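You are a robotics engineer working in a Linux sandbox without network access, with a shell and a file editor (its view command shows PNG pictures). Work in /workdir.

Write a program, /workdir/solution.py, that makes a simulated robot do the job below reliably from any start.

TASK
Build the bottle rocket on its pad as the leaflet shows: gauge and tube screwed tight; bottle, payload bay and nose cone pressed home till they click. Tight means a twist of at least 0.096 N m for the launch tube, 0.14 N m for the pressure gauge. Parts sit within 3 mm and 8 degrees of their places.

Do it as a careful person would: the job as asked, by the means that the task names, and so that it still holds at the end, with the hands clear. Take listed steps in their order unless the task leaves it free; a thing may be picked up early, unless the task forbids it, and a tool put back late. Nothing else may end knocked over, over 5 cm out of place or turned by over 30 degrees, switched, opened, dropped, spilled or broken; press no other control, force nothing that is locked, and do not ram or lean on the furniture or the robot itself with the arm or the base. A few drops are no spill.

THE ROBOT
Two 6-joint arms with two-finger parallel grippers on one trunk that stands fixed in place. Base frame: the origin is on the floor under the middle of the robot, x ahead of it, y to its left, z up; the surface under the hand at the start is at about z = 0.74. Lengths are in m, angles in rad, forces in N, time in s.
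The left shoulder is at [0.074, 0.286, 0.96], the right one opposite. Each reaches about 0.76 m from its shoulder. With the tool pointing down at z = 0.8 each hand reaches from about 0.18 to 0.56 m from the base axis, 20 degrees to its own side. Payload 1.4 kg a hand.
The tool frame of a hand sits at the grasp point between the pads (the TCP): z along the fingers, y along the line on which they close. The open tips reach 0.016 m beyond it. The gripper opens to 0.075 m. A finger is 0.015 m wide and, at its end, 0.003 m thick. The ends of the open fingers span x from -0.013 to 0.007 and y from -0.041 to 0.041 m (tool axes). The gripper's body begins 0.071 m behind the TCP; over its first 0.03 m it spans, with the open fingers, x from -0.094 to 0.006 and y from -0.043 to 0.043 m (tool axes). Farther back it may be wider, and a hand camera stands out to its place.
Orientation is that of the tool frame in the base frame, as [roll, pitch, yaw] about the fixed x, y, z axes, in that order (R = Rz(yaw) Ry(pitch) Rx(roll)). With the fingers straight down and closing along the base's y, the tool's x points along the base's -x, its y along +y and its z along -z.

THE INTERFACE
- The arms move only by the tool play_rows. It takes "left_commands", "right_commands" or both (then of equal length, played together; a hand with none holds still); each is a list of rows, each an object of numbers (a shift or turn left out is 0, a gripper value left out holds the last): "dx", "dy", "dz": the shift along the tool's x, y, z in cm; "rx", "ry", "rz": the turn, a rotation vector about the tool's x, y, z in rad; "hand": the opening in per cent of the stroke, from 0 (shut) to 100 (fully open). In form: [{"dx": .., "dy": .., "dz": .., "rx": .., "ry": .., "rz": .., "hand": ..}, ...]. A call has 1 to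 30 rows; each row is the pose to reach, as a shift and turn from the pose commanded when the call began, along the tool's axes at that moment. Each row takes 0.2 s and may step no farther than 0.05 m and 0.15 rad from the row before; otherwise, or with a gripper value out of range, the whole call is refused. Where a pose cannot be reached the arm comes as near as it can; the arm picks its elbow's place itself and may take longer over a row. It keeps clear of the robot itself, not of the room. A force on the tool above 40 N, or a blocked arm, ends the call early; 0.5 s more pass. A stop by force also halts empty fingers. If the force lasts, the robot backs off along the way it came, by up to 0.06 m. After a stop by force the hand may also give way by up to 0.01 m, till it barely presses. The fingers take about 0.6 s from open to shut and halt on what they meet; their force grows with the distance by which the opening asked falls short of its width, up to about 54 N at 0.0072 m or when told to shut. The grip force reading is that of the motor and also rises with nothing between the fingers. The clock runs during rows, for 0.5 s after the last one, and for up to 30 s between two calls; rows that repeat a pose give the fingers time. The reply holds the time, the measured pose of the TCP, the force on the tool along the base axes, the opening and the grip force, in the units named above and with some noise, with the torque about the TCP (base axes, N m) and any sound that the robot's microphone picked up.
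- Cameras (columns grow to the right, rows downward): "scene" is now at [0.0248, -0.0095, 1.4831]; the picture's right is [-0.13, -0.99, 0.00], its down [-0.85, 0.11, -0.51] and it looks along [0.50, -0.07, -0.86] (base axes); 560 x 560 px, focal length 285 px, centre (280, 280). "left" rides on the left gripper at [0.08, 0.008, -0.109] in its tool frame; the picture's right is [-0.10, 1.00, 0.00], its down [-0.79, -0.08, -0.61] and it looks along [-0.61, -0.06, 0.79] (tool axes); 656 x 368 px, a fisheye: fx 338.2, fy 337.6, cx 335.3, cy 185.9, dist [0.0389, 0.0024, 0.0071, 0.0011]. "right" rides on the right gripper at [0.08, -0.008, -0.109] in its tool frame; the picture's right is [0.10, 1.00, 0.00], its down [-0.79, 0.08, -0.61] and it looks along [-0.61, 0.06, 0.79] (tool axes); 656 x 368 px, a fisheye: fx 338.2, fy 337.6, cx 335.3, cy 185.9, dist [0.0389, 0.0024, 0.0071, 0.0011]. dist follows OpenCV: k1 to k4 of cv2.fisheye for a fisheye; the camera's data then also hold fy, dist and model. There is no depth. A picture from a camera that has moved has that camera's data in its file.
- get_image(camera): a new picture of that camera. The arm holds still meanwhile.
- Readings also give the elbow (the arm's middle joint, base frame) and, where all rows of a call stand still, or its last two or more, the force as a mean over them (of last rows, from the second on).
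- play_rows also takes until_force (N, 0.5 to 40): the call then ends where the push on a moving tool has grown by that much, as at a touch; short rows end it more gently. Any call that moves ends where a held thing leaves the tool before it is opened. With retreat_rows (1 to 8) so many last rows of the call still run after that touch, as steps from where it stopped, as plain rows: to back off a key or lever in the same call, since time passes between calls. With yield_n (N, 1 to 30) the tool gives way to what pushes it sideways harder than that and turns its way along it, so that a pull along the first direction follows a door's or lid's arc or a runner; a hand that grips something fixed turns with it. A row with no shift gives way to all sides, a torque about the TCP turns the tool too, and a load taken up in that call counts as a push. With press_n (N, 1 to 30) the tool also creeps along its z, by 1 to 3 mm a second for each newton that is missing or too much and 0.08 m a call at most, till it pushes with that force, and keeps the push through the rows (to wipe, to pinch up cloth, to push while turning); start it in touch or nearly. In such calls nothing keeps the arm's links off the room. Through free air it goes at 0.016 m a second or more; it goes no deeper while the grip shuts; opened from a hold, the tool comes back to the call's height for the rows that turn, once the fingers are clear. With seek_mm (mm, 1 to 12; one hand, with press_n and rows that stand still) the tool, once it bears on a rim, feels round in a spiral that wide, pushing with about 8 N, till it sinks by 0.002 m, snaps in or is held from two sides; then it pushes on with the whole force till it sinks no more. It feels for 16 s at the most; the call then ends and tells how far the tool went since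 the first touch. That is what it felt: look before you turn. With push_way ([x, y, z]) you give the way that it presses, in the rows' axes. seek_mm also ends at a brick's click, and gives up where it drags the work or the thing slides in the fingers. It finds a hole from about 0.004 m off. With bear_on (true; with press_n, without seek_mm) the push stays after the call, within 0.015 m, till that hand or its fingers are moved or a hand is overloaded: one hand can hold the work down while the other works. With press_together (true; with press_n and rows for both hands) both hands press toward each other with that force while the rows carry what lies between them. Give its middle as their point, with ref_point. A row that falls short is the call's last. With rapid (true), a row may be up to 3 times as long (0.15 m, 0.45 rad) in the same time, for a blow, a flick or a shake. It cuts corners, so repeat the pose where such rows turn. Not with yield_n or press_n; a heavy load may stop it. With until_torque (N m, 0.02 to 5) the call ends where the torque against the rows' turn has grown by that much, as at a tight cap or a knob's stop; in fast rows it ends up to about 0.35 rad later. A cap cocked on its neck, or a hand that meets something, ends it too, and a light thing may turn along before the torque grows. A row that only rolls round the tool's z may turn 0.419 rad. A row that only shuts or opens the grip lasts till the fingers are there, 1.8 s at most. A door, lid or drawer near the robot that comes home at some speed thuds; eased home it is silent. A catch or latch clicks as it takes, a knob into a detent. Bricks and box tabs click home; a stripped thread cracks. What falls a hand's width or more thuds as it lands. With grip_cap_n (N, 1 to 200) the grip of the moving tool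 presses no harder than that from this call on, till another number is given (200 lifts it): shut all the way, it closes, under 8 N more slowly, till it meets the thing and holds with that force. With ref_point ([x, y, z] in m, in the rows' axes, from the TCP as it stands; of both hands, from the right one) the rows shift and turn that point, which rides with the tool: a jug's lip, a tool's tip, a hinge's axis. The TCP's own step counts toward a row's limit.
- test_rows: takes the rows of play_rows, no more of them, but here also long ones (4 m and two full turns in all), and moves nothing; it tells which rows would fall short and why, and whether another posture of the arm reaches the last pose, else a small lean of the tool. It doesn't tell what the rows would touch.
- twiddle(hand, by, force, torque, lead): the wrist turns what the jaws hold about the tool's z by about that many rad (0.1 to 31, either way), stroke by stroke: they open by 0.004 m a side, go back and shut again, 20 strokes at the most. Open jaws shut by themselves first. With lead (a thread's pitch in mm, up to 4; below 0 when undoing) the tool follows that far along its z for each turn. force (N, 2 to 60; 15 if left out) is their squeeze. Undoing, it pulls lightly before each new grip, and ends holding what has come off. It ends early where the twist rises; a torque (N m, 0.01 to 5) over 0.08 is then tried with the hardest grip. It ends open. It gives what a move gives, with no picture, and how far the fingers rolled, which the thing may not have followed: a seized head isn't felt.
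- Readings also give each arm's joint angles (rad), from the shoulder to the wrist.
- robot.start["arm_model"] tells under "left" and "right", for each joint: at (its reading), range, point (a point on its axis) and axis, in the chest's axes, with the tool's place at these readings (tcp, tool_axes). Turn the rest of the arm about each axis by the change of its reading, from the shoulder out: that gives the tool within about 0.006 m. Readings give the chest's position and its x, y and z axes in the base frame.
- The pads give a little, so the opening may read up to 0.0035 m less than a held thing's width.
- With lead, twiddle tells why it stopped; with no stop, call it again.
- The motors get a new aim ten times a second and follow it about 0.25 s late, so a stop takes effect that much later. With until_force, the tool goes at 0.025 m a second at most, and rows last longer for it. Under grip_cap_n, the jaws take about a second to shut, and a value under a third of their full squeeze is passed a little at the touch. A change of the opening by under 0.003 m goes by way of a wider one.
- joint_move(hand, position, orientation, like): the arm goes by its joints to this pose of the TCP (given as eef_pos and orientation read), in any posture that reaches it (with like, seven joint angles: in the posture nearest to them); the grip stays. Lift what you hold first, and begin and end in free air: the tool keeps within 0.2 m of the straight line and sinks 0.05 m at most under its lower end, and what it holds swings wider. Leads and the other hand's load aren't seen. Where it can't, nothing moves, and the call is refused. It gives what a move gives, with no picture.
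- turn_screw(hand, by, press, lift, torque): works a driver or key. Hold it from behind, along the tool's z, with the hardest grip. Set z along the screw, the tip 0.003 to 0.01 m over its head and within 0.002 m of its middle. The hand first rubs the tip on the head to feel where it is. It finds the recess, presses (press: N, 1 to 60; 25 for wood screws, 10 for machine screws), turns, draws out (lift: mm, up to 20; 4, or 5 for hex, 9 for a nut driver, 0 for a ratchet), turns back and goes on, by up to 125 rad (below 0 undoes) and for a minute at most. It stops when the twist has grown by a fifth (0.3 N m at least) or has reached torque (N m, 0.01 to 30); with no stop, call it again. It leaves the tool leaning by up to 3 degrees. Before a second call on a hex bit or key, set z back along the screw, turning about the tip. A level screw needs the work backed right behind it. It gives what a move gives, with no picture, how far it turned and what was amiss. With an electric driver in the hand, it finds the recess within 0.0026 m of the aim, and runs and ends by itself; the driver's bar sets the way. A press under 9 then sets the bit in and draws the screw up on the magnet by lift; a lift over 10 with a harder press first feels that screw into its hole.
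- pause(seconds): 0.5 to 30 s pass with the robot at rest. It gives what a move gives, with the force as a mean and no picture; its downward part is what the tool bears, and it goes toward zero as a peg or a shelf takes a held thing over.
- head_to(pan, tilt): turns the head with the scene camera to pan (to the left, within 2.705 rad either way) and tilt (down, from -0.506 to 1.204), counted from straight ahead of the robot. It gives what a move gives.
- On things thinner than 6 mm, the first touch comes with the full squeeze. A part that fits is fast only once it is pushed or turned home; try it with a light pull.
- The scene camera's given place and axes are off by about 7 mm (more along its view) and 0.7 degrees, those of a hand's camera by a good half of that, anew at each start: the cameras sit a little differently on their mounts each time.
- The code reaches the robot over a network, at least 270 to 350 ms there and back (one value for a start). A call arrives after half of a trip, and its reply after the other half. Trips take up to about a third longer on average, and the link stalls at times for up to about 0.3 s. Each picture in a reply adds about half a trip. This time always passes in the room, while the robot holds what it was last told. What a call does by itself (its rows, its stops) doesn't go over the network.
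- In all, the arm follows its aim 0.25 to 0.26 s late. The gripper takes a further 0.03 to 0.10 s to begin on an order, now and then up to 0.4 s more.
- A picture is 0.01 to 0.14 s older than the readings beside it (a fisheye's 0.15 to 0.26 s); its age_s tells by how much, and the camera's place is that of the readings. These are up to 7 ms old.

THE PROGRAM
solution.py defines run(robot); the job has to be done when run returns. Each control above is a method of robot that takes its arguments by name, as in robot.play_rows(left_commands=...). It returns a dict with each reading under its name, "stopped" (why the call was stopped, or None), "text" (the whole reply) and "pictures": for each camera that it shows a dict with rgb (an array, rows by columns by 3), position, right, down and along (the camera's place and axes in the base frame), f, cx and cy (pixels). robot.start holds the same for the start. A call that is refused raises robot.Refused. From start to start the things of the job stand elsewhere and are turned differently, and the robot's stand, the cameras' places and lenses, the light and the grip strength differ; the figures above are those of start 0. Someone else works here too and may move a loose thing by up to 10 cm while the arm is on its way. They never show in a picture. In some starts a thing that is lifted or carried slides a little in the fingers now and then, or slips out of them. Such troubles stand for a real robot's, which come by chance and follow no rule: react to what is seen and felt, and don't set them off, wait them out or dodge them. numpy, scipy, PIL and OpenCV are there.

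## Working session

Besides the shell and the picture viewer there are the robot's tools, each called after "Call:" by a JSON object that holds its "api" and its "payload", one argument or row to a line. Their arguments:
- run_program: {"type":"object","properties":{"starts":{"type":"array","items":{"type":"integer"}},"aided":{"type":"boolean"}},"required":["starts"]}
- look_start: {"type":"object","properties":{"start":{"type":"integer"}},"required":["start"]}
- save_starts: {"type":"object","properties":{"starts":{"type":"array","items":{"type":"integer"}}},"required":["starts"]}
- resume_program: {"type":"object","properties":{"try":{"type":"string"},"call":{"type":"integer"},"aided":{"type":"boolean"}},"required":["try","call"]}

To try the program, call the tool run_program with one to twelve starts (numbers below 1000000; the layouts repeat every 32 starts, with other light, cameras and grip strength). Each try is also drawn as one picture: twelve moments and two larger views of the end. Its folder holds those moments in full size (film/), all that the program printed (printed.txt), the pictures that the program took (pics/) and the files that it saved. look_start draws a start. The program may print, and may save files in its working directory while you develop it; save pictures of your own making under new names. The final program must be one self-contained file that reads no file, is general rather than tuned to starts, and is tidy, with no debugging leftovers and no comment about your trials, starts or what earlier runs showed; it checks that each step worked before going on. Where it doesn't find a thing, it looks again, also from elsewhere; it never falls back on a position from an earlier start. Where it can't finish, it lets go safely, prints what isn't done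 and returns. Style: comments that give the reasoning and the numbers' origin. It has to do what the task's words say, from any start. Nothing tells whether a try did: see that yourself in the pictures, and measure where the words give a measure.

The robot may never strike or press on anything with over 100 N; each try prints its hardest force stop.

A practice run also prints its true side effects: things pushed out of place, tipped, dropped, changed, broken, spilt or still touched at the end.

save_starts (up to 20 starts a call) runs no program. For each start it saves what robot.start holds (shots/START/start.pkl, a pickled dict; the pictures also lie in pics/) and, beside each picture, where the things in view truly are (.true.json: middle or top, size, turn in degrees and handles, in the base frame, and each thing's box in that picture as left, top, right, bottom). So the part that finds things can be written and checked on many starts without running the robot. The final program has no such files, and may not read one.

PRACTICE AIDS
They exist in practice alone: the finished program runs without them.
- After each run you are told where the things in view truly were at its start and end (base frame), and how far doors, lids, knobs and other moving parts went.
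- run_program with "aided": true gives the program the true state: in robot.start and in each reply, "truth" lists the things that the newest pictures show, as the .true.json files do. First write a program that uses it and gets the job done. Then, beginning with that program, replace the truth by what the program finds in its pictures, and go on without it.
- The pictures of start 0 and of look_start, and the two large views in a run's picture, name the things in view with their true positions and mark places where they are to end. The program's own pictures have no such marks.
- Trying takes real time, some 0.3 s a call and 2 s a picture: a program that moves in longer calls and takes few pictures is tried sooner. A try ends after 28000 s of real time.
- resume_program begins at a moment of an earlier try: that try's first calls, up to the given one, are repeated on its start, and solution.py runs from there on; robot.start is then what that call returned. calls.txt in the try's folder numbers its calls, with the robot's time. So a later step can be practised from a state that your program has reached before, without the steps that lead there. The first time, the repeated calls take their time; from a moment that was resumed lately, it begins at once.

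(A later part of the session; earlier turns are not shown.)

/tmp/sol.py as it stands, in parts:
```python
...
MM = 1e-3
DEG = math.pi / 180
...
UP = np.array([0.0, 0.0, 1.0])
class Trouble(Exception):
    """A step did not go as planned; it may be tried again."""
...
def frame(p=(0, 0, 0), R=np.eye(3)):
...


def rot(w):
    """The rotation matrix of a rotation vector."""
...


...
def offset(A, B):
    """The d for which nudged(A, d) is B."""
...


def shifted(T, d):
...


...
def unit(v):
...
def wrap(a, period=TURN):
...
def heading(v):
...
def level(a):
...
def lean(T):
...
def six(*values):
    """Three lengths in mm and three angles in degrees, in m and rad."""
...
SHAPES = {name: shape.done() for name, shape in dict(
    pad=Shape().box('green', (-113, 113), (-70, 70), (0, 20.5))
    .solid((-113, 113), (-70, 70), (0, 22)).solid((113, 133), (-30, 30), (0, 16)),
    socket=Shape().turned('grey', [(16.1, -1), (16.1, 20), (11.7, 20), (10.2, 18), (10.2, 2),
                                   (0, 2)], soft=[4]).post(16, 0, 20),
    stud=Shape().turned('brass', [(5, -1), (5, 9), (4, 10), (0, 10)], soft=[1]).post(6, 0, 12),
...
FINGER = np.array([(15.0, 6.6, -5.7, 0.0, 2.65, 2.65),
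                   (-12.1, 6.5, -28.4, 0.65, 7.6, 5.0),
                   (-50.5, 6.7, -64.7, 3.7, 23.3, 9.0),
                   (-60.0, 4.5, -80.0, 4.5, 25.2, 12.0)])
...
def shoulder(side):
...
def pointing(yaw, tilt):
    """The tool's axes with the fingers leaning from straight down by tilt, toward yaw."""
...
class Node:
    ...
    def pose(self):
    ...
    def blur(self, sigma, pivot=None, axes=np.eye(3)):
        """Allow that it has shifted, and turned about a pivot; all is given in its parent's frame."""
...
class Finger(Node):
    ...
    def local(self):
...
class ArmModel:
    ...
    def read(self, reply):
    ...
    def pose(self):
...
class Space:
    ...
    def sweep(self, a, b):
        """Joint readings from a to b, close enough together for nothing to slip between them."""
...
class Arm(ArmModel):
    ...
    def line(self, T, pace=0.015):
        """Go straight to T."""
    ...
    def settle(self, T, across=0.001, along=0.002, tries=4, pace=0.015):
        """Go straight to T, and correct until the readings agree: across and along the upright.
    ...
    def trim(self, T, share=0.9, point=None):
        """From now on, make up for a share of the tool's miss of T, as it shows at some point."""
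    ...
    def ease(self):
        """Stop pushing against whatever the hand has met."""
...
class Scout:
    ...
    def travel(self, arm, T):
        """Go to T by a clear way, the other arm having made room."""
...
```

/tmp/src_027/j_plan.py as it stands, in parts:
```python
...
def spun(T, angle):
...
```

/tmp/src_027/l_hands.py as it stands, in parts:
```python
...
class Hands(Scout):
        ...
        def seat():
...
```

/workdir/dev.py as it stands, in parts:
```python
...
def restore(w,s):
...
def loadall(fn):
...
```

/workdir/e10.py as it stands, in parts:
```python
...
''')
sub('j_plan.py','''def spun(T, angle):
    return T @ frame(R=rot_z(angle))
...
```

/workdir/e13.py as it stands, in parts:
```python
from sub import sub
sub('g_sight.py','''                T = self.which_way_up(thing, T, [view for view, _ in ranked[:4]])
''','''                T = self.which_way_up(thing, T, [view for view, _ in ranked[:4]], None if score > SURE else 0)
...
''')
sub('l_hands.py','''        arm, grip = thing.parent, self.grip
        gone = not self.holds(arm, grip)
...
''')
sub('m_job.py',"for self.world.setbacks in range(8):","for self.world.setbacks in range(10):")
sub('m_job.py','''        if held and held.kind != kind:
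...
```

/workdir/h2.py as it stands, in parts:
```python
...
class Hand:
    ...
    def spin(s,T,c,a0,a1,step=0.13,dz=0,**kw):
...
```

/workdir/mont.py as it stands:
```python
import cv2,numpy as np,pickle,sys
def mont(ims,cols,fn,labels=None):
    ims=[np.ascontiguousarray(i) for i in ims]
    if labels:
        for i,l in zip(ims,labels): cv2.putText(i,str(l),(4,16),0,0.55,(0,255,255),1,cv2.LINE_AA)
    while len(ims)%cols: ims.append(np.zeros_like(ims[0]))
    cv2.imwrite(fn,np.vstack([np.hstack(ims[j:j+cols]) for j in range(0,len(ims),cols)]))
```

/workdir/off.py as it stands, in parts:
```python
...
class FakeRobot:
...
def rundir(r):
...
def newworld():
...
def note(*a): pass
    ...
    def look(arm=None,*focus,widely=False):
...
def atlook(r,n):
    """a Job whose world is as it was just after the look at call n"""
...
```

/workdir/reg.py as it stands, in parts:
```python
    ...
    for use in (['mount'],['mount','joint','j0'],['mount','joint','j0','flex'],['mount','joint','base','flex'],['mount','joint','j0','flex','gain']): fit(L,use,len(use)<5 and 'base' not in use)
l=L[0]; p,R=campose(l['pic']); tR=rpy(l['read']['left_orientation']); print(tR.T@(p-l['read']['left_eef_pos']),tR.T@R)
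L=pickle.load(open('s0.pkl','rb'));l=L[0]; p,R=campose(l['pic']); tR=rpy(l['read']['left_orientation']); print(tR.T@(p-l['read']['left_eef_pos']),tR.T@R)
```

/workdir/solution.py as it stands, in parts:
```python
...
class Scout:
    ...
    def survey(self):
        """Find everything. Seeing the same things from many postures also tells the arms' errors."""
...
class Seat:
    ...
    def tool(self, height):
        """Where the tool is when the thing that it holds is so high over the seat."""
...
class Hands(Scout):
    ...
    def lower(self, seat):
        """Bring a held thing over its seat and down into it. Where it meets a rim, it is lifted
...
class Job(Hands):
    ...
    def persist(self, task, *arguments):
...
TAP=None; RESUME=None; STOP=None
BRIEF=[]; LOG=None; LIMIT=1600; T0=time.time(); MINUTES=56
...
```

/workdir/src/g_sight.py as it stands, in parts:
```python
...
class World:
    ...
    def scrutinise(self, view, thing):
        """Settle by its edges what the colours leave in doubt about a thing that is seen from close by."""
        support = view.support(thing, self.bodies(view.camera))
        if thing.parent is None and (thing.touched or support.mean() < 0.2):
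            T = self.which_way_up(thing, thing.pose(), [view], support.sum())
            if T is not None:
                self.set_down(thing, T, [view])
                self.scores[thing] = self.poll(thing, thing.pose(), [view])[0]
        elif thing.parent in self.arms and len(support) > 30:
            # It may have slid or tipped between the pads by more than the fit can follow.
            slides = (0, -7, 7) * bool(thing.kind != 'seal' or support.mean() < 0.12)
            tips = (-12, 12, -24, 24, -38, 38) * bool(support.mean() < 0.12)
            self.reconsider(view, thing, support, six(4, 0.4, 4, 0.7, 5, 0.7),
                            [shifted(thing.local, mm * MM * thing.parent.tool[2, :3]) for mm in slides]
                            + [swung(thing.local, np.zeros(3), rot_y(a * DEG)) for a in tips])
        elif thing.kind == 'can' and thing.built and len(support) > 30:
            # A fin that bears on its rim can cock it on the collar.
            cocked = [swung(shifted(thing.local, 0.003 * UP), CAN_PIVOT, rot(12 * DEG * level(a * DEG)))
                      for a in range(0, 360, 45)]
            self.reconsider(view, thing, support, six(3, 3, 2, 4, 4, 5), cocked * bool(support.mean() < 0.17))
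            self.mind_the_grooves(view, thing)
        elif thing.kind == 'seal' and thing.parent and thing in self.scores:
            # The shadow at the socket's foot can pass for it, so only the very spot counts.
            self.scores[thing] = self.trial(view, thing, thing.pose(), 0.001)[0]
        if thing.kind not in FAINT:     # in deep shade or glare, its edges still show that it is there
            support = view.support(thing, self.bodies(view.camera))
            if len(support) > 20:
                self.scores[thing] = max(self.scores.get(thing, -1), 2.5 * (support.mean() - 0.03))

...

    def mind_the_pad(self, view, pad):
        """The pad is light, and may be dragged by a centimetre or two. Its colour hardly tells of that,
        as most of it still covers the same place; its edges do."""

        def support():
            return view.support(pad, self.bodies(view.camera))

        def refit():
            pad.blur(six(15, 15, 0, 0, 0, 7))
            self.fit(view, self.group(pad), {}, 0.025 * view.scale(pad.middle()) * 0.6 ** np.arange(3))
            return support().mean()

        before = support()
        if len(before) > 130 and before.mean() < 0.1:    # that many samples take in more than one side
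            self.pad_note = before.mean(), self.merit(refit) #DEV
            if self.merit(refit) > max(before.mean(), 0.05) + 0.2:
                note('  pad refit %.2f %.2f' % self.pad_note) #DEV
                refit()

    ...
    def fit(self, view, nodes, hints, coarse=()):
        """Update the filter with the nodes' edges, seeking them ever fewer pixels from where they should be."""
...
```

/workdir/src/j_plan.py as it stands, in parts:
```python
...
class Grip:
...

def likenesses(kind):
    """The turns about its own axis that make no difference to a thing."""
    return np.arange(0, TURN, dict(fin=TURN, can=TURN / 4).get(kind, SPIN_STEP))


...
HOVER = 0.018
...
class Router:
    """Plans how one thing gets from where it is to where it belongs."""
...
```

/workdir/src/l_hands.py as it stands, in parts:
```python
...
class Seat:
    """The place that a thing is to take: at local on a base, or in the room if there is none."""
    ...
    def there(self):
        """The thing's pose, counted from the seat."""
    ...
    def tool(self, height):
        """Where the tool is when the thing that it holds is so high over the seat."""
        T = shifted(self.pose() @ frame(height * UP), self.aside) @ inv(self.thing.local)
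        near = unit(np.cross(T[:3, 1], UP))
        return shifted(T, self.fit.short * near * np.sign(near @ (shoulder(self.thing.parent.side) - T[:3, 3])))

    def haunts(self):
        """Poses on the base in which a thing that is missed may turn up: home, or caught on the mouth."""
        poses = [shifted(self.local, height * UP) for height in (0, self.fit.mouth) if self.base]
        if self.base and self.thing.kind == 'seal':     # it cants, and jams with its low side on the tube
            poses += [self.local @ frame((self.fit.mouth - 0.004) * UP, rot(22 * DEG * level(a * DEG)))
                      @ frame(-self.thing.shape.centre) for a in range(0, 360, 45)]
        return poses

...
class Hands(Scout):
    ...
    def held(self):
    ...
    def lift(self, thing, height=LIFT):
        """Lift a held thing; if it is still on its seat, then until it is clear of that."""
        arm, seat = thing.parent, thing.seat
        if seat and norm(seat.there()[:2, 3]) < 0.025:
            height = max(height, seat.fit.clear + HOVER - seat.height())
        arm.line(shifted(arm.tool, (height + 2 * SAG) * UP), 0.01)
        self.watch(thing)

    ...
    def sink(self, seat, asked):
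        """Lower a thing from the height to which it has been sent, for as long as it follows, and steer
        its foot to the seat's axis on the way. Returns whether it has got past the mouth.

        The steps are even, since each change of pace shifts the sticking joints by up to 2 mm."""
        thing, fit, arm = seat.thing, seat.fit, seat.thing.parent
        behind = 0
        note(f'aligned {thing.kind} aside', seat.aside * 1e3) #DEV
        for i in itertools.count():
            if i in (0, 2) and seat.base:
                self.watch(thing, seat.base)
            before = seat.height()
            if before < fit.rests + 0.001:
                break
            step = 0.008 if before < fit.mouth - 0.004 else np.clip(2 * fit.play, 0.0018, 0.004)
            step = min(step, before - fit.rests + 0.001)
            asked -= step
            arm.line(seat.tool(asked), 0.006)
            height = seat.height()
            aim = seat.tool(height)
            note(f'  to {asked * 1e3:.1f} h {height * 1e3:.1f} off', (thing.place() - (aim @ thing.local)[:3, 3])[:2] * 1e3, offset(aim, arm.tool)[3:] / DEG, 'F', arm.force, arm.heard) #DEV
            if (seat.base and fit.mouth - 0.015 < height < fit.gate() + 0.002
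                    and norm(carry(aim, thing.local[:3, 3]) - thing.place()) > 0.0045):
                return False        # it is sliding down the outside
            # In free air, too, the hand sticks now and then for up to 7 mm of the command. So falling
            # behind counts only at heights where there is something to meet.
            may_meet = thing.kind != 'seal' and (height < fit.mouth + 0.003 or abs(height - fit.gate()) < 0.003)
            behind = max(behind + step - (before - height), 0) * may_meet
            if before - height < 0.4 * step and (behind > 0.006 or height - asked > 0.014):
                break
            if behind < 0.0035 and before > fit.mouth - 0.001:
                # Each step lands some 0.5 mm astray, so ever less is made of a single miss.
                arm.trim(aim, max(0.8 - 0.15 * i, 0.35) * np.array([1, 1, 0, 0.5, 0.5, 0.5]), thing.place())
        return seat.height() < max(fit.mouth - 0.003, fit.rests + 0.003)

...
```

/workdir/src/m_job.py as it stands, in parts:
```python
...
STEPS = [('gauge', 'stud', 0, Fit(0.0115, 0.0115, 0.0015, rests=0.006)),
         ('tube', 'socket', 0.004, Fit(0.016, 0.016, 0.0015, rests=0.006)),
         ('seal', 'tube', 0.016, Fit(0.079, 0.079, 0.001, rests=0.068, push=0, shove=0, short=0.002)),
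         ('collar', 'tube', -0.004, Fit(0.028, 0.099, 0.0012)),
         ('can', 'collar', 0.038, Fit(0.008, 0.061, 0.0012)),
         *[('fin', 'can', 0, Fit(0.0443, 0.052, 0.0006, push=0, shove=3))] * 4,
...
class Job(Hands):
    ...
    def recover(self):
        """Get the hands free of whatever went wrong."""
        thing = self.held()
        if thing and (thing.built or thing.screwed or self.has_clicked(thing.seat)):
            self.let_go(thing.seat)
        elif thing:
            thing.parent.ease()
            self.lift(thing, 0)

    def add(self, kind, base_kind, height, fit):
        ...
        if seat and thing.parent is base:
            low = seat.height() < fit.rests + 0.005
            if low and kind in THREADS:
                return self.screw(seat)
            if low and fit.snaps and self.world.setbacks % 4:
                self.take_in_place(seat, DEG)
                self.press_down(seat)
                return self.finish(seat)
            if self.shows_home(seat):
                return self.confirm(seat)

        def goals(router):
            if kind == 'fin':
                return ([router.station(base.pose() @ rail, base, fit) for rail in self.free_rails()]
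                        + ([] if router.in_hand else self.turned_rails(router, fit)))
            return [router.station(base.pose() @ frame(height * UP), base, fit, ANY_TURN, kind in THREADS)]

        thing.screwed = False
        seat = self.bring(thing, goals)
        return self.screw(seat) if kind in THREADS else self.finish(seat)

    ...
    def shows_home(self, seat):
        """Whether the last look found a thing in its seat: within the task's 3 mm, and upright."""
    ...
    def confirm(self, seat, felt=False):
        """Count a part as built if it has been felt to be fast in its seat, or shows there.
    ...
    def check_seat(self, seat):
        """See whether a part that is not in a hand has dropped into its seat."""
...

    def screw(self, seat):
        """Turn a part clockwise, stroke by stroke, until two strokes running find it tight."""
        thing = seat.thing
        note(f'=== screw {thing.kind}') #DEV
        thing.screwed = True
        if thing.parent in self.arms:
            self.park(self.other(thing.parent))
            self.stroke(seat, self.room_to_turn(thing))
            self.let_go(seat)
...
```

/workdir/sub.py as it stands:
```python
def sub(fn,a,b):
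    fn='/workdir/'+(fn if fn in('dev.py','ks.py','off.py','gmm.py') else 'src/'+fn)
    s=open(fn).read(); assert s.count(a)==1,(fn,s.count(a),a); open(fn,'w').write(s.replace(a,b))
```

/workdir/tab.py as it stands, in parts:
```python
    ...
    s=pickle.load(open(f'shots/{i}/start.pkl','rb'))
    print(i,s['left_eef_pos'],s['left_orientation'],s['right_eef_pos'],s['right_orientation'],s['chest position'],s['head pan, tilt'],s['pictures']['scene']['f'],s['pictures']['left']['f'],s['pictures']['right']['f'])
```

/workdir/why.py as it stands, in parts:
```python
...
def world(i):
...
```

```bash
cd /workdir && awk -F'[][]' '$2>=297 && $2<=512' runs/057_start156/log.txt | grep -E "look.*tube|aligned|reconsider" | cut -c1-130; awk -F'[][]' '$2>=331 && $2<=470' runs/057_start129/log.txt | grep -E "look.*tube|aligned|reconsider|TROUB|home|to [67]|leg" | cut -c1-130; python3 rawtop.py tube 50 3 5 057_start156:310,311,346,347,363,400,401,416,491,492
```

```text
[301]   reconsider seal 196 9 [58. 66. 43. 44.  4. 16.  4.  0. 15.]
[301] look l | seal 0.69 e[-14.7  -3.5   0.9] t2/2 | tube 1.23 e[-14.9  -2.8  -0.2] t0/0
[304] aligned seal aside [0. 0. 0.]
[305] look l | seal 0.75 e[-14.9  -3.3   1.1] t0/1 | tube 1.26 e[-14.9  -2.8  -0.1] t0/0
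[306] look r | seal 0.81 e[-15.   -2.8   1.3] t0/1 | tube 1.30 e[-14.7  -2.8  -0. ] t0/0
[309] look l | seal 0.05 e[-13.9  -2.9  15.4] t0/20 | tube 0.98 e[-14.7  -2.8  -0. ] t0/0
[310] look r | seal 0.04 e[-13.9  -2.8  15.4] t0/20 | tube 1.12 e[-14.7  -2.8   0. ] t0/0
[338] look l | seal 0.68 e[-14.6  -2.4   2. ] t1/2 | tube 0.64 e[-15.   -2.5   0.2] t0/0
[341] aligned seal aside [0. 0. 0.]
[342] look l | seal 0.60 e[-14.9  -1.7   2.5] t1/2 | tube 0.45 e[-15.   -2.5   0.2] t0/0
[343] look r | seal 0.00 e[-14.8  -1.6   2.5] t1/2 | tube 0.69 e[-14.8  -2.5   0.2] t0/0
[346] look l | seal 0.56 e[-14.9  -2.4   0.8] t1/2 | tube 0.61 e[-14.9  -2.5   0.2] t0/0
[347] look r | seal nan e[-14.9  -2.4   0.9] t1/2 | tube 0.81 e[-14.9  -2.5   0.2] t0/0
[392] look l | seal 0.69 e[-14.4  -1.8   3.1] t2/3 | tube 0.53 e[-15.   -2.3   0.2] t0/0
[395] aligned seal aside [0. 0. 0.]
[396] look l | seal 0.63 e[-14.   -1.5   3.3] t1/5 | tube 0.66 e[-15.   -2.3   0.2] t0/0
[397] look r | seal nan e[-14.2  -1.6   2.3] t1/5 | tube 1.03 e[-15.   -2.4   0.2] t0/0
[400] look l | seal 0.62 e[-15.2  -2.7   1.3] t0/5 | tube 0.81 e[-15.   -2.4   0.2] t0/0
[401] look r | seal nan e[-15.2  -1.7   2.3] t0/5 | tube 1.09 e[-15.   -2.4   0.2] t0/0
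[483]   reconsider seal 185 13 [68. 77. 38. 69. 65. 62. 49. 65. 22.]
[483] look r | seal 0.57 e[-13.3  -3.4  -2.7] t3/2 | tube 0.57 e[-15.1  -2.3   0.2] t0/0
[486] aligned seal aside [0. 0. 0.]
[487] look r | seal 0.69 e[-14.1  -3.    2.9] t1/5 | tube 0.62 e[-15.1  -2.4   0.2] t0/0
[488] look l | seal 0.52 e[-14.1  -3.2   1.9] t1/5 | tube 0.73 e[-15.1  -2.4   0.2] t0/0
[491] look r | seal 0.73 e[-14.6  -3.1   1.5] t1/5 | tube 0.68 e[-15.1  -2.4   0.2] t0/0
[492] look l | seal 0.58 e[-14.7  -3.1   1.5] t1/5 | tube 0.77 e[-15.1  -2.4   0.2] t0/0
[331] leg 3.3 left tilt 19 goal
[334] look l | seal 0.68 e[2.4 3.4 1.2] t1/3 | tube 0.80 e[2.8 3.6 0.2] t0/0
[337] aligned seal aside [0. 0. 0.]
[338] look l | seal 0.67 e[2.4 3.3 0.5] t1/3 | tube 0.69 e[2.8 3.6 0.2] t0/0
[339] look r | seal 0.59 e[2.4 3.3 0.6] t1/3 | tube 0.57 e[2.8 3.6 0.2] t0/0
[342] look l | seal 0.66 e[2.3 4.3 1.4] t0/2 | tube 0.90 e[2.8 3.6 0.2] t0/0
[343] look r | seal 0.61 e[2.4 4.4 1.6] t0/2 | tube 0.62 e[2.8 3.7 0.3] t0/0
[347]   to 78.5 h 79.0 off [ 0.6 -0.9] [ 0.1  0.1 -0.3] F [0.4 0.8 0.6] 
[348]   to 76.5 h 78.4 off [ 0.4 -1. ] [ 0.2  0.2 -0.2] F [-0.2  0.8  1. ] 
[349]   to 74.5 h 77.3 off [ 0.2 -0.6] [ 0.1  0.1 -0.3] F [ 0.2 -0.9  0.7] 
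[350]   to 72.5 h 76.7 off [1.3 0.4] [ 0.3 -0.1  0.1] F [-2.3  4.1  1.8] 
[351]   to 70.5 h 76.6 off [ 1.  -0.4] [ 0.1 -0.2 -0.1] F [-0.6 -1.8  3. ] 
[352]   to 68.5 h 76.2 off [ 0.9 -0.5] [ 0.2 -0.4 -0.2] F [ 0.5 -2.5  3.4] 
[353]   to 66.5 h 75.8 off [ 0.9 -0.8] [ 0.2 -0.6 -0.2] F [ 0.1 -3.2  4. ] 
[354]   to 64.5 h 70.7 off [-0.5 -1.1] [ 0.  -0.3 -0.3] F [-0.4  1.6  1.7] 
[355]   to 60.8 h 69.8 off [-0.5 -1.3] [-0.1 -0.4 -0.2] F [ 2.8 -4.6  3.8] 
[361] home? seal [0.2 0.1 3.6] lean 0.1 score -0.43
[364] home? seal [0.2 0.1 3.6] lean 0.1 score -0.36
[367] home? seal [ 0.6  0.  -7.4] lean 0.3 score 0.04
[367] TROUBLE the seal does not sit in its place
[367] home? seal [ 2.1  1.1 66.6] lean 15.1 score 0.44
[367] leg 3.7 left tilt 20 goal
[381] leg 3.7 left tilt 22 goal
[383] look l | seal 0.65 e[ 2.7  4.2 -0.1] t1/8 | tube 0.67 e[2.5 4.8 0.3] t0/0
[386] aligned seal aside [0. 0. 0.]
[387] look l | seal 0.63 e[2.7 4.3 0.1] t0/8 | tube 0.86 e[2.5 4.8 0.3] t0/0
[388] look r | seal nan e[2.7 4.3 0.1] t0/8 | tube 0.67 e[2.5 4.7 0.3] t0/0
[391] look l | seal 0.63 e[ 2.5  4.4 -1. ] t0/8 | tube 0.78 e[2.5 4.7 0.2] t0/0
[392] look r | seal nan e[ 2.5  4.4 -1. ] t0/8 | tube 0.64 e[2.5 4.7 0.2] t0/0
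[396]   to 78.5 h 80.4 off [ 0.9 -1.9] [-0.5 -0.   0.3] F [ 0.  -2.5  1.2] 
[397]   to 76.5 h 76.8 off [-0.2 -0. ] [-0.2  0.1  0.1] F [ 0.3 -1.4 -0.3] 
[398]   to 74.5 h 76.2 off [0.7 1.3] [-0.  -0.   0.4] F [-3.   5.  -0.9] 
[399]   to 72.5 h 76.0 off [0.1 0.3] [-0.  -0.   0.3] F [-1.   1.5  1.5] 
[400]   to 70.5 h 75.8 off [0.3 0.3] [-0.1 -0.1  0.2] F [0.  0.2 1.9] 
[401]   to 68.5 h 75.1 off [0.1 0.3] [-0.  -0.   0.3] F [-0.7  0.8  1.5] 
[402]   to 66.5 h 74.6 off [-0.1 -0.1] [-0.2 -0.1  0.2] F [-1.4  0.1  1.6] 
[409] home? seal [-0.4  0.2  3.9] lean 0.3 score -0.41
[412] home? seal [-0.5  0.2  3.9] lean 0.3 score -0.46
[415] home? seal [-0.5  0.2  3.8] lean 0.3 score -0.48
[415] TROUBLE the seal does not sit in its place
[415] home? seal [ 0.5  0.2 72.8] lean 20.5 score 0.67
[415] leg 4.1 right tilt 30 goal
[426] TROUBLE the right arm was stopped: stopped in row 4 (right hand): the held thing left the tool; the commanded pose is now th
[431] home? seal [0. 0. 0.] lean 0.0 score nan
[434] home? seal [ 0.1  0.4 -0.5] lean 0.6 score 0.71
[434] leg 3.0 right tilt 40 goal
[453]   reconsider collar 388 67 [138. 105. 136.]
[453] leg 2.5 right tilt 39 goal
[455] look r | collar 0.81 e[3.1 4.5 1.2] t0/1 | tube 0.56 e[2.5 3.5 0.3] t0/0
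[461] aligned collar aside [0. 0. 0.]
[462] look r | collar 0.90 e[3.  4.9 0.2] t0/1 | tube 0.41 e[2.5 3.5 0.3] t0/0
[463] look l | collar 0.82 e[3.2 5.1 0.1] t0/1 | tube 0.66 e[2.5 3.5 0.3] t0/0
[466] look r | collar 0.90 e[2.3 4.6 0.8] t0/1 | tube 0.38 e[2.5 3.5 0.2] t0/0
[467] look l | collar 0.79 e[2.4 4.6 0.8] t0/1 | tube 0.73 e[2.5 3.5 0.2] t0/0Traceback (most recent call last):
  File "/workdir/rawtop.py", line 7, in <module>
    w=newworld(); restore(w,L[n]['world']); p,cam=picture(d,L[n],w); v=View(p,cam,w.posture())
                            ~^^^
KeyError: 311
```

```bash
cd /workdir && export OMP_NUM_THREADS=1 OPENBLAS_NUM_THREADS=1 && cat > t.py <<'E'
exec(open('/workdir/off.py').read())
for r,pairs in (('057_start129',((281,310),(343,377),(392,423))),('057_start137',((417,447),)),('057_start156',((306,330),(347,380),(401,432))),('057_start157',((278,327),))):
  d=rundir(r); L=loadall(d+'/looks.pkl')
  for a,b in pairs:
    w=newworld(); restore(w,[l for l in L if l['n']<=a][-1]['world']); t=w.parts['seal']; arm=t.parent; T=arm.tool
    near=unit(np.cross(T[:3,1],UP)); near*=np.sign(near@(shoulder(arm.side)-T[:3,3])); sh=unit((shoulder(arm.side)-T[:3,3])*[1,1,0])
    tilt=math.degrees(math.acos(-T[2,2])); loc=t.local[:3,3]*1e3
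    restore(w,[l for l in L if l['n']<=b][-1]['world']); P=w.parts['seal'].pose(); high=-unit(P[:3,2]*[1,1,0])
    print(r[-3:],a,arm.name,'tool tilt %.0f'%tilt,'near vs shoulder %.0f'%(wrap(heading(near)-heading(sh))/DEG),'ring in tool',loc,'lean %.0f'%(lean(P)/DEG),'high side vs near %.0f'%(wrap(heading(high)-heading(near))/DEG))
E
python3 t.py; cat ss.py | head -30; for i in 039 040 041 042 043 044 045 046 047 048 049 050 051 052 053 054 055 056; do head -c 420 runs/${i}_start111/printed.txt | head -1; done
```

```text
129 281 right tool tilt 27 near vs shoulder -1 ring in tool [ 9.6 -0.1 21.9] lean 13 high side vs near 86
129 343 left tool tilt 20 near vs shoulder -72 ring in tool [-4.9  0.2 12.4] lean 15 high side vs near -178
129 392 left tool tilt 23 near vs shoulder -71 ring in tool [-1.4 -0.2  6.6] lean 20 high side vs near -178
137 417 right tool tilt 39 near vs shoulder 2 ring in tool [ 6.2  0.  16.9] lean 10 high side vs near 175
156 306 left tool tilt 37 near vs shoulder -4 ring in tool [11.8 -0.8 21.2] lean 20 high side vs near -161
156 347 left tool tilt 21 near vs shoulder -84 ring in tool [-0.5 -0.3  9.2] lean 18 high side vs near -178
156 401 left tool tilt 25 near vs shoulder 77 ring in tool [-3.1 -0.4  7.3] lean 22 high side vs near -168
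157 278 left tool tilt 41 near vs shoulder 1 ring in tool [ 9.  -0.4 17.7] lean 26 high side vs near -90
# how well does a seated seal show at exactly its seat, where it truly is / isn't there
exec(open('/workdir/off.py').read())
import re
out={'T':[],'F':[]}
for d in sorted(glob.glob('runs/03[2-8]_*')):
    if not os.path.exists(d+'/log.txt') or not os.path.exists(d+'/looks.pkl'): continue
    txt=open(d+'/log.txt',errors='ignore').read().split('\n')
    ns=set()
    for i,l in enumerate(txt):
        if 'home? seal' in l:
            for x in txt[max(0,i-2):i]:
                m=re.match(r'\[(\d+)\] look . \| seal',x)
                if m: ns.add(int(m[1]))
    if not ns: continue
    for l in loadall(d+'/looks.pkl'):
        if l['n'] not in ns: continue
        t=[t for t in l['truth'] or [] if t['name']=='neck seal']
        if not t: continue
        ok=abs(t[0]['centre'][2]-.786)<.002
        w=newworld(); restore(w,l['world']); p,cam=picture(d,l,w); seal=w.parts['seal']; tube=w.parts['tube']
        seal.put(tube,frame(.016*UP),six(.8,.8,.8,1,1,1)); seal.found=True
        v=View(p,cam,w.posture()); v.read_colours(w.bodies(cam),w.table_colours.get(cam))
        sc=v.scale(seal.middle())
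        s,share,shift,_=v.match([(seal.shape,seal.pose(),seal)],w.bodies(cam,[seal]),0.002*sc+1)
        if shift is None or share<.4: continue
        out['T' if ok else 'F'].append((round(float(s),2),d[5:]+':%d'%l['n']))
print('true',sorted(out['T'])[:14]); print('false',sorted(out['F'])[::-1][:10]); print(len(out['T']),len(out['F']))
0 0 h 67.1 (2, 66.0)
f k!='rgb'},camera=w.state.members.index(camera),focus=[w.state.members.index(t) for t in focus],search=widely,truth=TAP.truth,grip=JOB.grip and JOB.grip.__dict__),LOOKS); LOOKS.flush()
f k!='rgb'},camera=w.state.members.index(camera),focus=[w.state.members.index(t) for t in focus],search=widely,truth=TAP.truth,grip=JOB.grip and JOB.grip.__dict__),LOOKS); LOOKS.flush()
f k!='rgb'},camera=w.state.members.index(camera),focus=[w.state.members.index(t) for t in focus],search=widely,truth=TAP.truth,grip=JOB.grip and JOB.grip.__dict__),LOOKS); LOOKS.flush()
['1.2', '0', '1.3', '0'] 83:2.7,-0.1 82:2.0,-0.6 80:1.7,0.2 78:1.8,0.2 77:0.4,0.1 74:0.6,0.4 68:0.0,0.7 | true (7, 66.0)
['0.5', '0.8', '1.3', '0'] 83:1.6,0.5 81:1.0,0.3 79:2.1,0.9 78:1.3,1.0 77:-0.0,0.9 75:-0.8,0.7 73:-1.3,0.1 71:-1.7,0.4 70:-1.8,0.2 | true (23, 72.0)
['-2', '0', '0', '1'] 82:-1.8,-0.1 81:-3.1,-2.1 80:-2.6,0.3 77:-2.2,0.6 77:-3.0,0.3 76:-2.9,0.4 75:-3.0,0.1 74:-3.4,0.3 73:-3.7,0.4 72:-4.8,-0.7 | true (36, 73.0)
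['0.5', '0.8', '1.3', '0', '1'] 83:1.3,0.8/30.6 81:2.3,0.8/30.6 79:1.7,1.1/30.6 78:0.9,1.3/30.8 77:-0.3,0.8/30.4 75:-1.7,0.8/30.4 74:-2.6,1.0/30.4 71:-5.7,0.8/30.6 | true (13, 71.0)
['0', '0', '0', '0', '1'] 83:-0.6,-0.6/30.6 81:1.4,-0.2/30.6 79:0.4,0.1/30.6 78:-0.2,-0.0/30.6 75:-0.9,0.2/31.0 73:0.1,0.4/31.5 69:-0.0,0.5/31.5 | true (9, 68.0)
['0', '-0.6', '0.8', '0', '1'] 82:0.8,-0.5/30.6 80:0.3,-0.6/30.6 79:0.2,-0.4/30.6 78:-1.3,-0.3/30.6 78:-1.7,-0.6/30.6 77:-2.6,-0.7/31.0 76:-3.0,0.1/31.5 75:-3.1,-0.3/31.5 72:-3.9,0.3/31.7 71:-4.6,-0.1/31.7 | true (31, 73.0)
['1.6', '0.7', '-1', '0', '1'] 84:-0.6,1.1/30.6 82:-0.2,1.5/30.6 79:1.1,1.4/30.6 78:0.1,0.7/30.6 77:0.0,1.5/30.6 76:-0.4,1.0/30.6 75:-0.5,0.8/30.6 70:-0.9,-0.7/31.7 70:-1.3,0.2/31.7 70:-1.3,0.4/31.7 68:-1.9,0.1/31.7 | true (21, 72.0)
END Trouble('the right arm was stopped: stopped in row 1 (right hand): the held thing left the tool; the commanded pose is now the measured one') | cpu 1 real 1 min
END Trouble('the right arm was stopped: stopped in row 1 (right hand): the held thing left the tool; the commanded pose is now the measured one') | cpu 1 real 1 min
['2.3', '0.3', '-1', '0', '1'] 83:1.5,-0.4/30.6 82:1.5,0.6/30.6 79:1.8,0.6/30.6 78:0.4,0.1/30.6 76:1.0,0.9/31.2 74:0.9,0.5/31.5 68:0.8,0.9/31.5 | true (5, 67.0)
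['1.8', '0.6', '0', '0', '4'] 82:1.1,0.2/30.6 81:1.7,0.9/30.6 80:0.9,1.4/30.6 77:1.4,0.7/30.6 76:1.4,0.7/30.6 76:0.8,-0.8/31.0 73:0.9,0.4/31.5 66:0.4,0.3/31.5 | true (8, 66.0)
['1.8', '-0.6', '0', '0', '4'] 82:0.8,-0.8/30.6 81:0.7,-0.5/30.6 80:1.4,0.0/30.6 78:0.3,-0.3/30.6 77:-0.1,0.2/30.6 76:-0.1,-0.5/30.6 75:-0.4,0.2/31.0 75:-0.8,0.2/31.7 72:-0.7,0.3/31.7 61:0.1,0.5/31.7 | true (7, 62.0)
['2.8', '0', '0', '0', '4'] 84:1.2,0.3/30.6 82:2.1,1.1/30.6 80:1.8,0.6/30.6 77:1.8,-0.8/30.6 77:2.3,0.8/30.6 76:1.7,0.6/31.0 73:1.3,0.9/31.7 66:1.0,0.8/31.7 | true (9, 66.0)
['1.3', '0', '0', '0', '4'] 81:0.5,0.5/30.6 81:0.2,0.5/30.6 79:-0.1,0.8/30.6 78:-1.0,0.7/30.6 77:-1.1,0.9/30.6 76:-1.1,0.3/31.5 72:-0.5,0.6/31.5 69:-0.2,1.1/31.5 68:-0.5,0.4/31.5 | true (10, 68.0)
```

```bash
cd /workdir && export OMP_NUM_THREADS=1 OPENBLAS_NUM_THREADS=1 && rm -rf old/src_057 && cp -r src old/src_057 && python3 - <<'E'
from sub import sub
sub('l_hands.py','''        near = unit(np.cross(T[:3, 1], UP))
        return shifted(T, self.fit.short * near * np.sign(near @ (shoulder(self.thing.parent.side) - T[:3, 3])))''',
'''        along_pads = unit(np.cross(T[:3, 1], UP))
        inward = level(heading(shoulder(self.thing.parent.side) - T[:3, 3]))
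        return shifted(T, self.fit.short * along_pads * (along_pads @ inward))''')
sub('l_hands.py','''        if self.base and self.thing.kind == 'seal':     # it cants, and jams with its low side on the tube
            poses += [self.local @ frame((self.fit.mouth - 0.004) * UP, rot(22 * DEG * level(a * DEG)))
                      @ frame(-self.thing.shape.centre) for a in range(0, 360, 45)]''',
'''        if self.base and self.thing.kind == 'seal':     # canted, it hangs on the tube's top or wedges lower down
            poses += [self.local @ frame((self.fit.mouth - 0.004) * UP, rot(22 * DEG * level(a * DEG)))
                      @ frame(-self.thing.shape.centre) for a in range(0, 360, 45)]
            poses += [shifted(self.local, height * UP) for height in np.arange(0.016, 0.07, 0.012)]''')
sub('l_hands.py','''        behind = 0
        note(''','''        behind, soft = 0, thing.kind == 'seal'
        note(''')
sub('l_hands.py','''                return False        # it is sliding down the outside
''','''                return soft     # it is sliding down the outside; the seal is rolling, and best let go
''')
sub('l_hands.py','''may_meet = thing.kind != 'seal' and (''','''may_meet = not soft and (''')
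sub('l_hands.py','''            height = max(height, seat.fit.clear + HOVER - seat.height())
''','''            height = max(height, seat.fit.clear + HOVER - seat.height())
            self.world.jostle()
''')
sub('g_sight.py','''    def mind_the_pad(self''','''    def jostle(self):
        """Allow that the pad has been shifted a little."""
        self.parts['pad'].blur(six(3, 3, 0, 0, 0, 1.5))

    def mind_the_pad(self''')
sub('g_sight.py','tips = (-12, 12, -24, 24, -38, 38) *','tips = (-12, 12, -24, 24, -38, 38, -52, 52) *')
sub('m_job.py','''        thing = self.held()
        if thing and (thing.built''','''        thing = self.held()
        self.world.jostle()
        if thing and (thing.built''')
sub('m_job.py','rests=0.068','rests=0.064')
sub('m_job.py','''            if self.shows_home(seat):
                return self.confirm(seat)

''','''            if self.shows_home(seat):
                return self.confirm(seat)
            # Is the seal's high side, 10.5 mm from its middle, past the chamfer at the tube's top?
            if kind == 'seal' and seat.height() + 0.0105 * math.sin(lean(seat.there())) < fit.mouth - 0.0045:
                return self.sweep(seat)

''')
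sub('m_job.py','''    def screw(self, seat):''','''    def sweep(self, seat):
        """Push the seal down the tube, with a fingertip on either side. Where it has wedged, a pull
        would only wedge it harder and drag the pad along."""
        note('=== sweep') #DEV
        router = Router(self.world, seat.thing)
        router.grips = straddles()
        station = router.station(seat.pose(), seat.base, seat.fit)
        costs = station.cost + [grip.cost for grip in router.grips]
        i, j = np.unravel_index(costs.argmin(), costs.shape)
        if costs[i, j] == np.inf:
            raise Trouble('no way to push the seal down')
        arm, grip = self.arms[i], router.grips[j]

        def aim(height):
            return spun(seat.pose() @ frame(height * UP), station.spin[i, j]) @ grip.pose

        arm.opening = grip.opening
        self.travel(arm, aim(seat.fit.clear + HOVER))
        for height in seat.fit.clear + HOVER / 2, seat.fit.clear:
            self.look(arm, seat.base)
            arm.settle(aim(height))
        for height in np.linspace(seat.fit.clear, -0.005, 13)[1:]:
            arm.line(aim(height), 0.005)
            lag = offset(aim(height), arm.tool)[2]
            note(f'  sweep {height * 1e3:.0f}', offset(aim(height), arm.tool)[:3] * 1e3, arm.force) #DEV
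            if lag > 0.012:     # some 4 N
                break
            arm.trim(aim(height + lag), [0.5, 0.5, 0, 0.5, 0.5, 0.5])
        arm.ease()
        arm.grip(0.05)
        arm.line(aim(seat.fit.clear + HOVER), 0.012)
        self.check_seat(seat)

    def screw(self, seat):''')
sub('j_plan.py','''def likenesses(kind):''','''def straddles():
    """Ways to stand the lowest corners of the fingertips on the seal, each 3 mm clear of the tube."""
    corner, top = np.array([FINGER[0, 1], 0, FINGER[0, 0]]) * MM, SHAPES['seal'].high[2] * UP
    return [Grip(frame(top, pointing(0, tilt * DEG)) @ frame(-corner), top, 0.026, 0.026, 0.02, tilt / 60)
            for tilt in range(5, 56, 10)]


def likenesses(kind):''')
E
cat > t.py <<'E'
exec(open('/workdir/off.py').read())
print(SHAPES['seal'].high)
for r,n in (('057_start137',438),('057_start129',302),('057_start156',318),('057_start157',301),('057_start148',331),('057_start132',300),('057_start155',291)):
    d=rundir(r); n=max(l['n'] for l in loadall(d+'/looks.pkl') if l['n']<=n)
    j=atlook(r,n); w=j.world; t=w.parts['seal']; seat=Seat(t,w.parts['tube'],frame(.016*UP),STEPS[2][3])
    router=Router(w,t); router.grips=straddles(); st=router.station(seat.pose(),seat.base,seat.fit); print(r,st.cost+[g.cost for g in router.grips])
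E
python3 t.py; grep -n "^\s*43[0-9] \|^\s*42[0-9] " runs/057_start137/calls.txt | cut -c1-100 | head -22
```

```text
[0. 0. 0.]
057_start137 [[inf inf 2.5 2.2 2.4 2.6]
 [inf inf inf 2.2 2.4 2.6]]
057_start129 [[1.7 1.9 2.1 2.2 2.5 2.9]
 [1.8 1.9 2.1 2.2 2.4 3.6]]
057_start156 [[1.8 1.9 2.1 2.2 2.4 2.7]
 [1.7 1.9 2.1 2.2 2.6 3.2]]
057_start157 [[inf inf 2.1 2.2 2.4 2.6]
 [2.  1.9 2.1 2.2 2.4 2.6]]
057_start148 [[inf inf 2.6 2.2 2.4 2.6]
 [inf inf 2.1 2.2 2.4 2.6]]
057_start132 [[1.7 1.9 2.1 2.2 2.5 2.8]
 [inf inf 2.1 2.2 2.4 2.6]]
057_start155 [[3.8 2.1 2.1 2.2 2.4 2.6]
 [1.7 1.9 2.1 2.2 2.5 2.8]]
420:420 759.6 s play_rows
421:421 760.7 s play_rows
422:422 761.7 s play_rows
423:423 762.8 s play_rows
424:424 763.9 s play_rows
425:425 765.0 s play_rows
426:426 766.1 s play_rows
427:427 767.1 s play_rows
428:428 768.2 s play_rows
429:429 769.8 s play_rows
430:430 771.5 s play_rows
431:431 771.9 s get_image
432:432 772.6 s get_image
433:433 774.9 s play_rows
434:434 775.3 s get_image
435:435 776.1 s get_image
436:436 779.2 s play_rows
437:437 779.6 s get_image
438:438 780.4 s get_image
439:439 788.0 s play_rows
```

```bash
cd /workdir && export OMP_NUM_THREADS=1 OPENBLAS_NUM_THREADS=1 && cat > x_inj.py <<'E'
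LIMIT=520; MINUTES=22
def STOP(job):
    k=int(abs(TAP.start['left_eef_pos'][0]*1e4)+abs(TAP.start['right_eef_pos'][1]*1e4))%2
    job.survey(); job.persist(job.add,*STEPS[1])
    step=list(STEPS[2]); fit=step[3]=dataclasses.replace(step[3]); lower=Job.lower; guesses=Seat.guesses
    def once(self,seat):
        if seat.base is None: return lower(self,seat)
        Job.lower=lower
        if k: fit.rests=0.0705; fit.short=0.0032
        else: y=seat.thing.parent.tool[:3,1]; Seat.guesses=lambda s:[0.0022*y*[1,1,0]]
        BRIEF.append('0 inject '+'BA'[k])
        try: return lower(self,seat)
        finally: fit.rests=STEPS[2][3].rests; fit.short=STEPS[2][3].short; Seat.guesses=guesses
    Job.lower=once
    job.persist(job.add,*step)
    raise Enough
E
python3 build.py x_inj.py && python3 -c "
import ast;ast.parse(open('solution.py').read())"
```

```text
3034 lines
```

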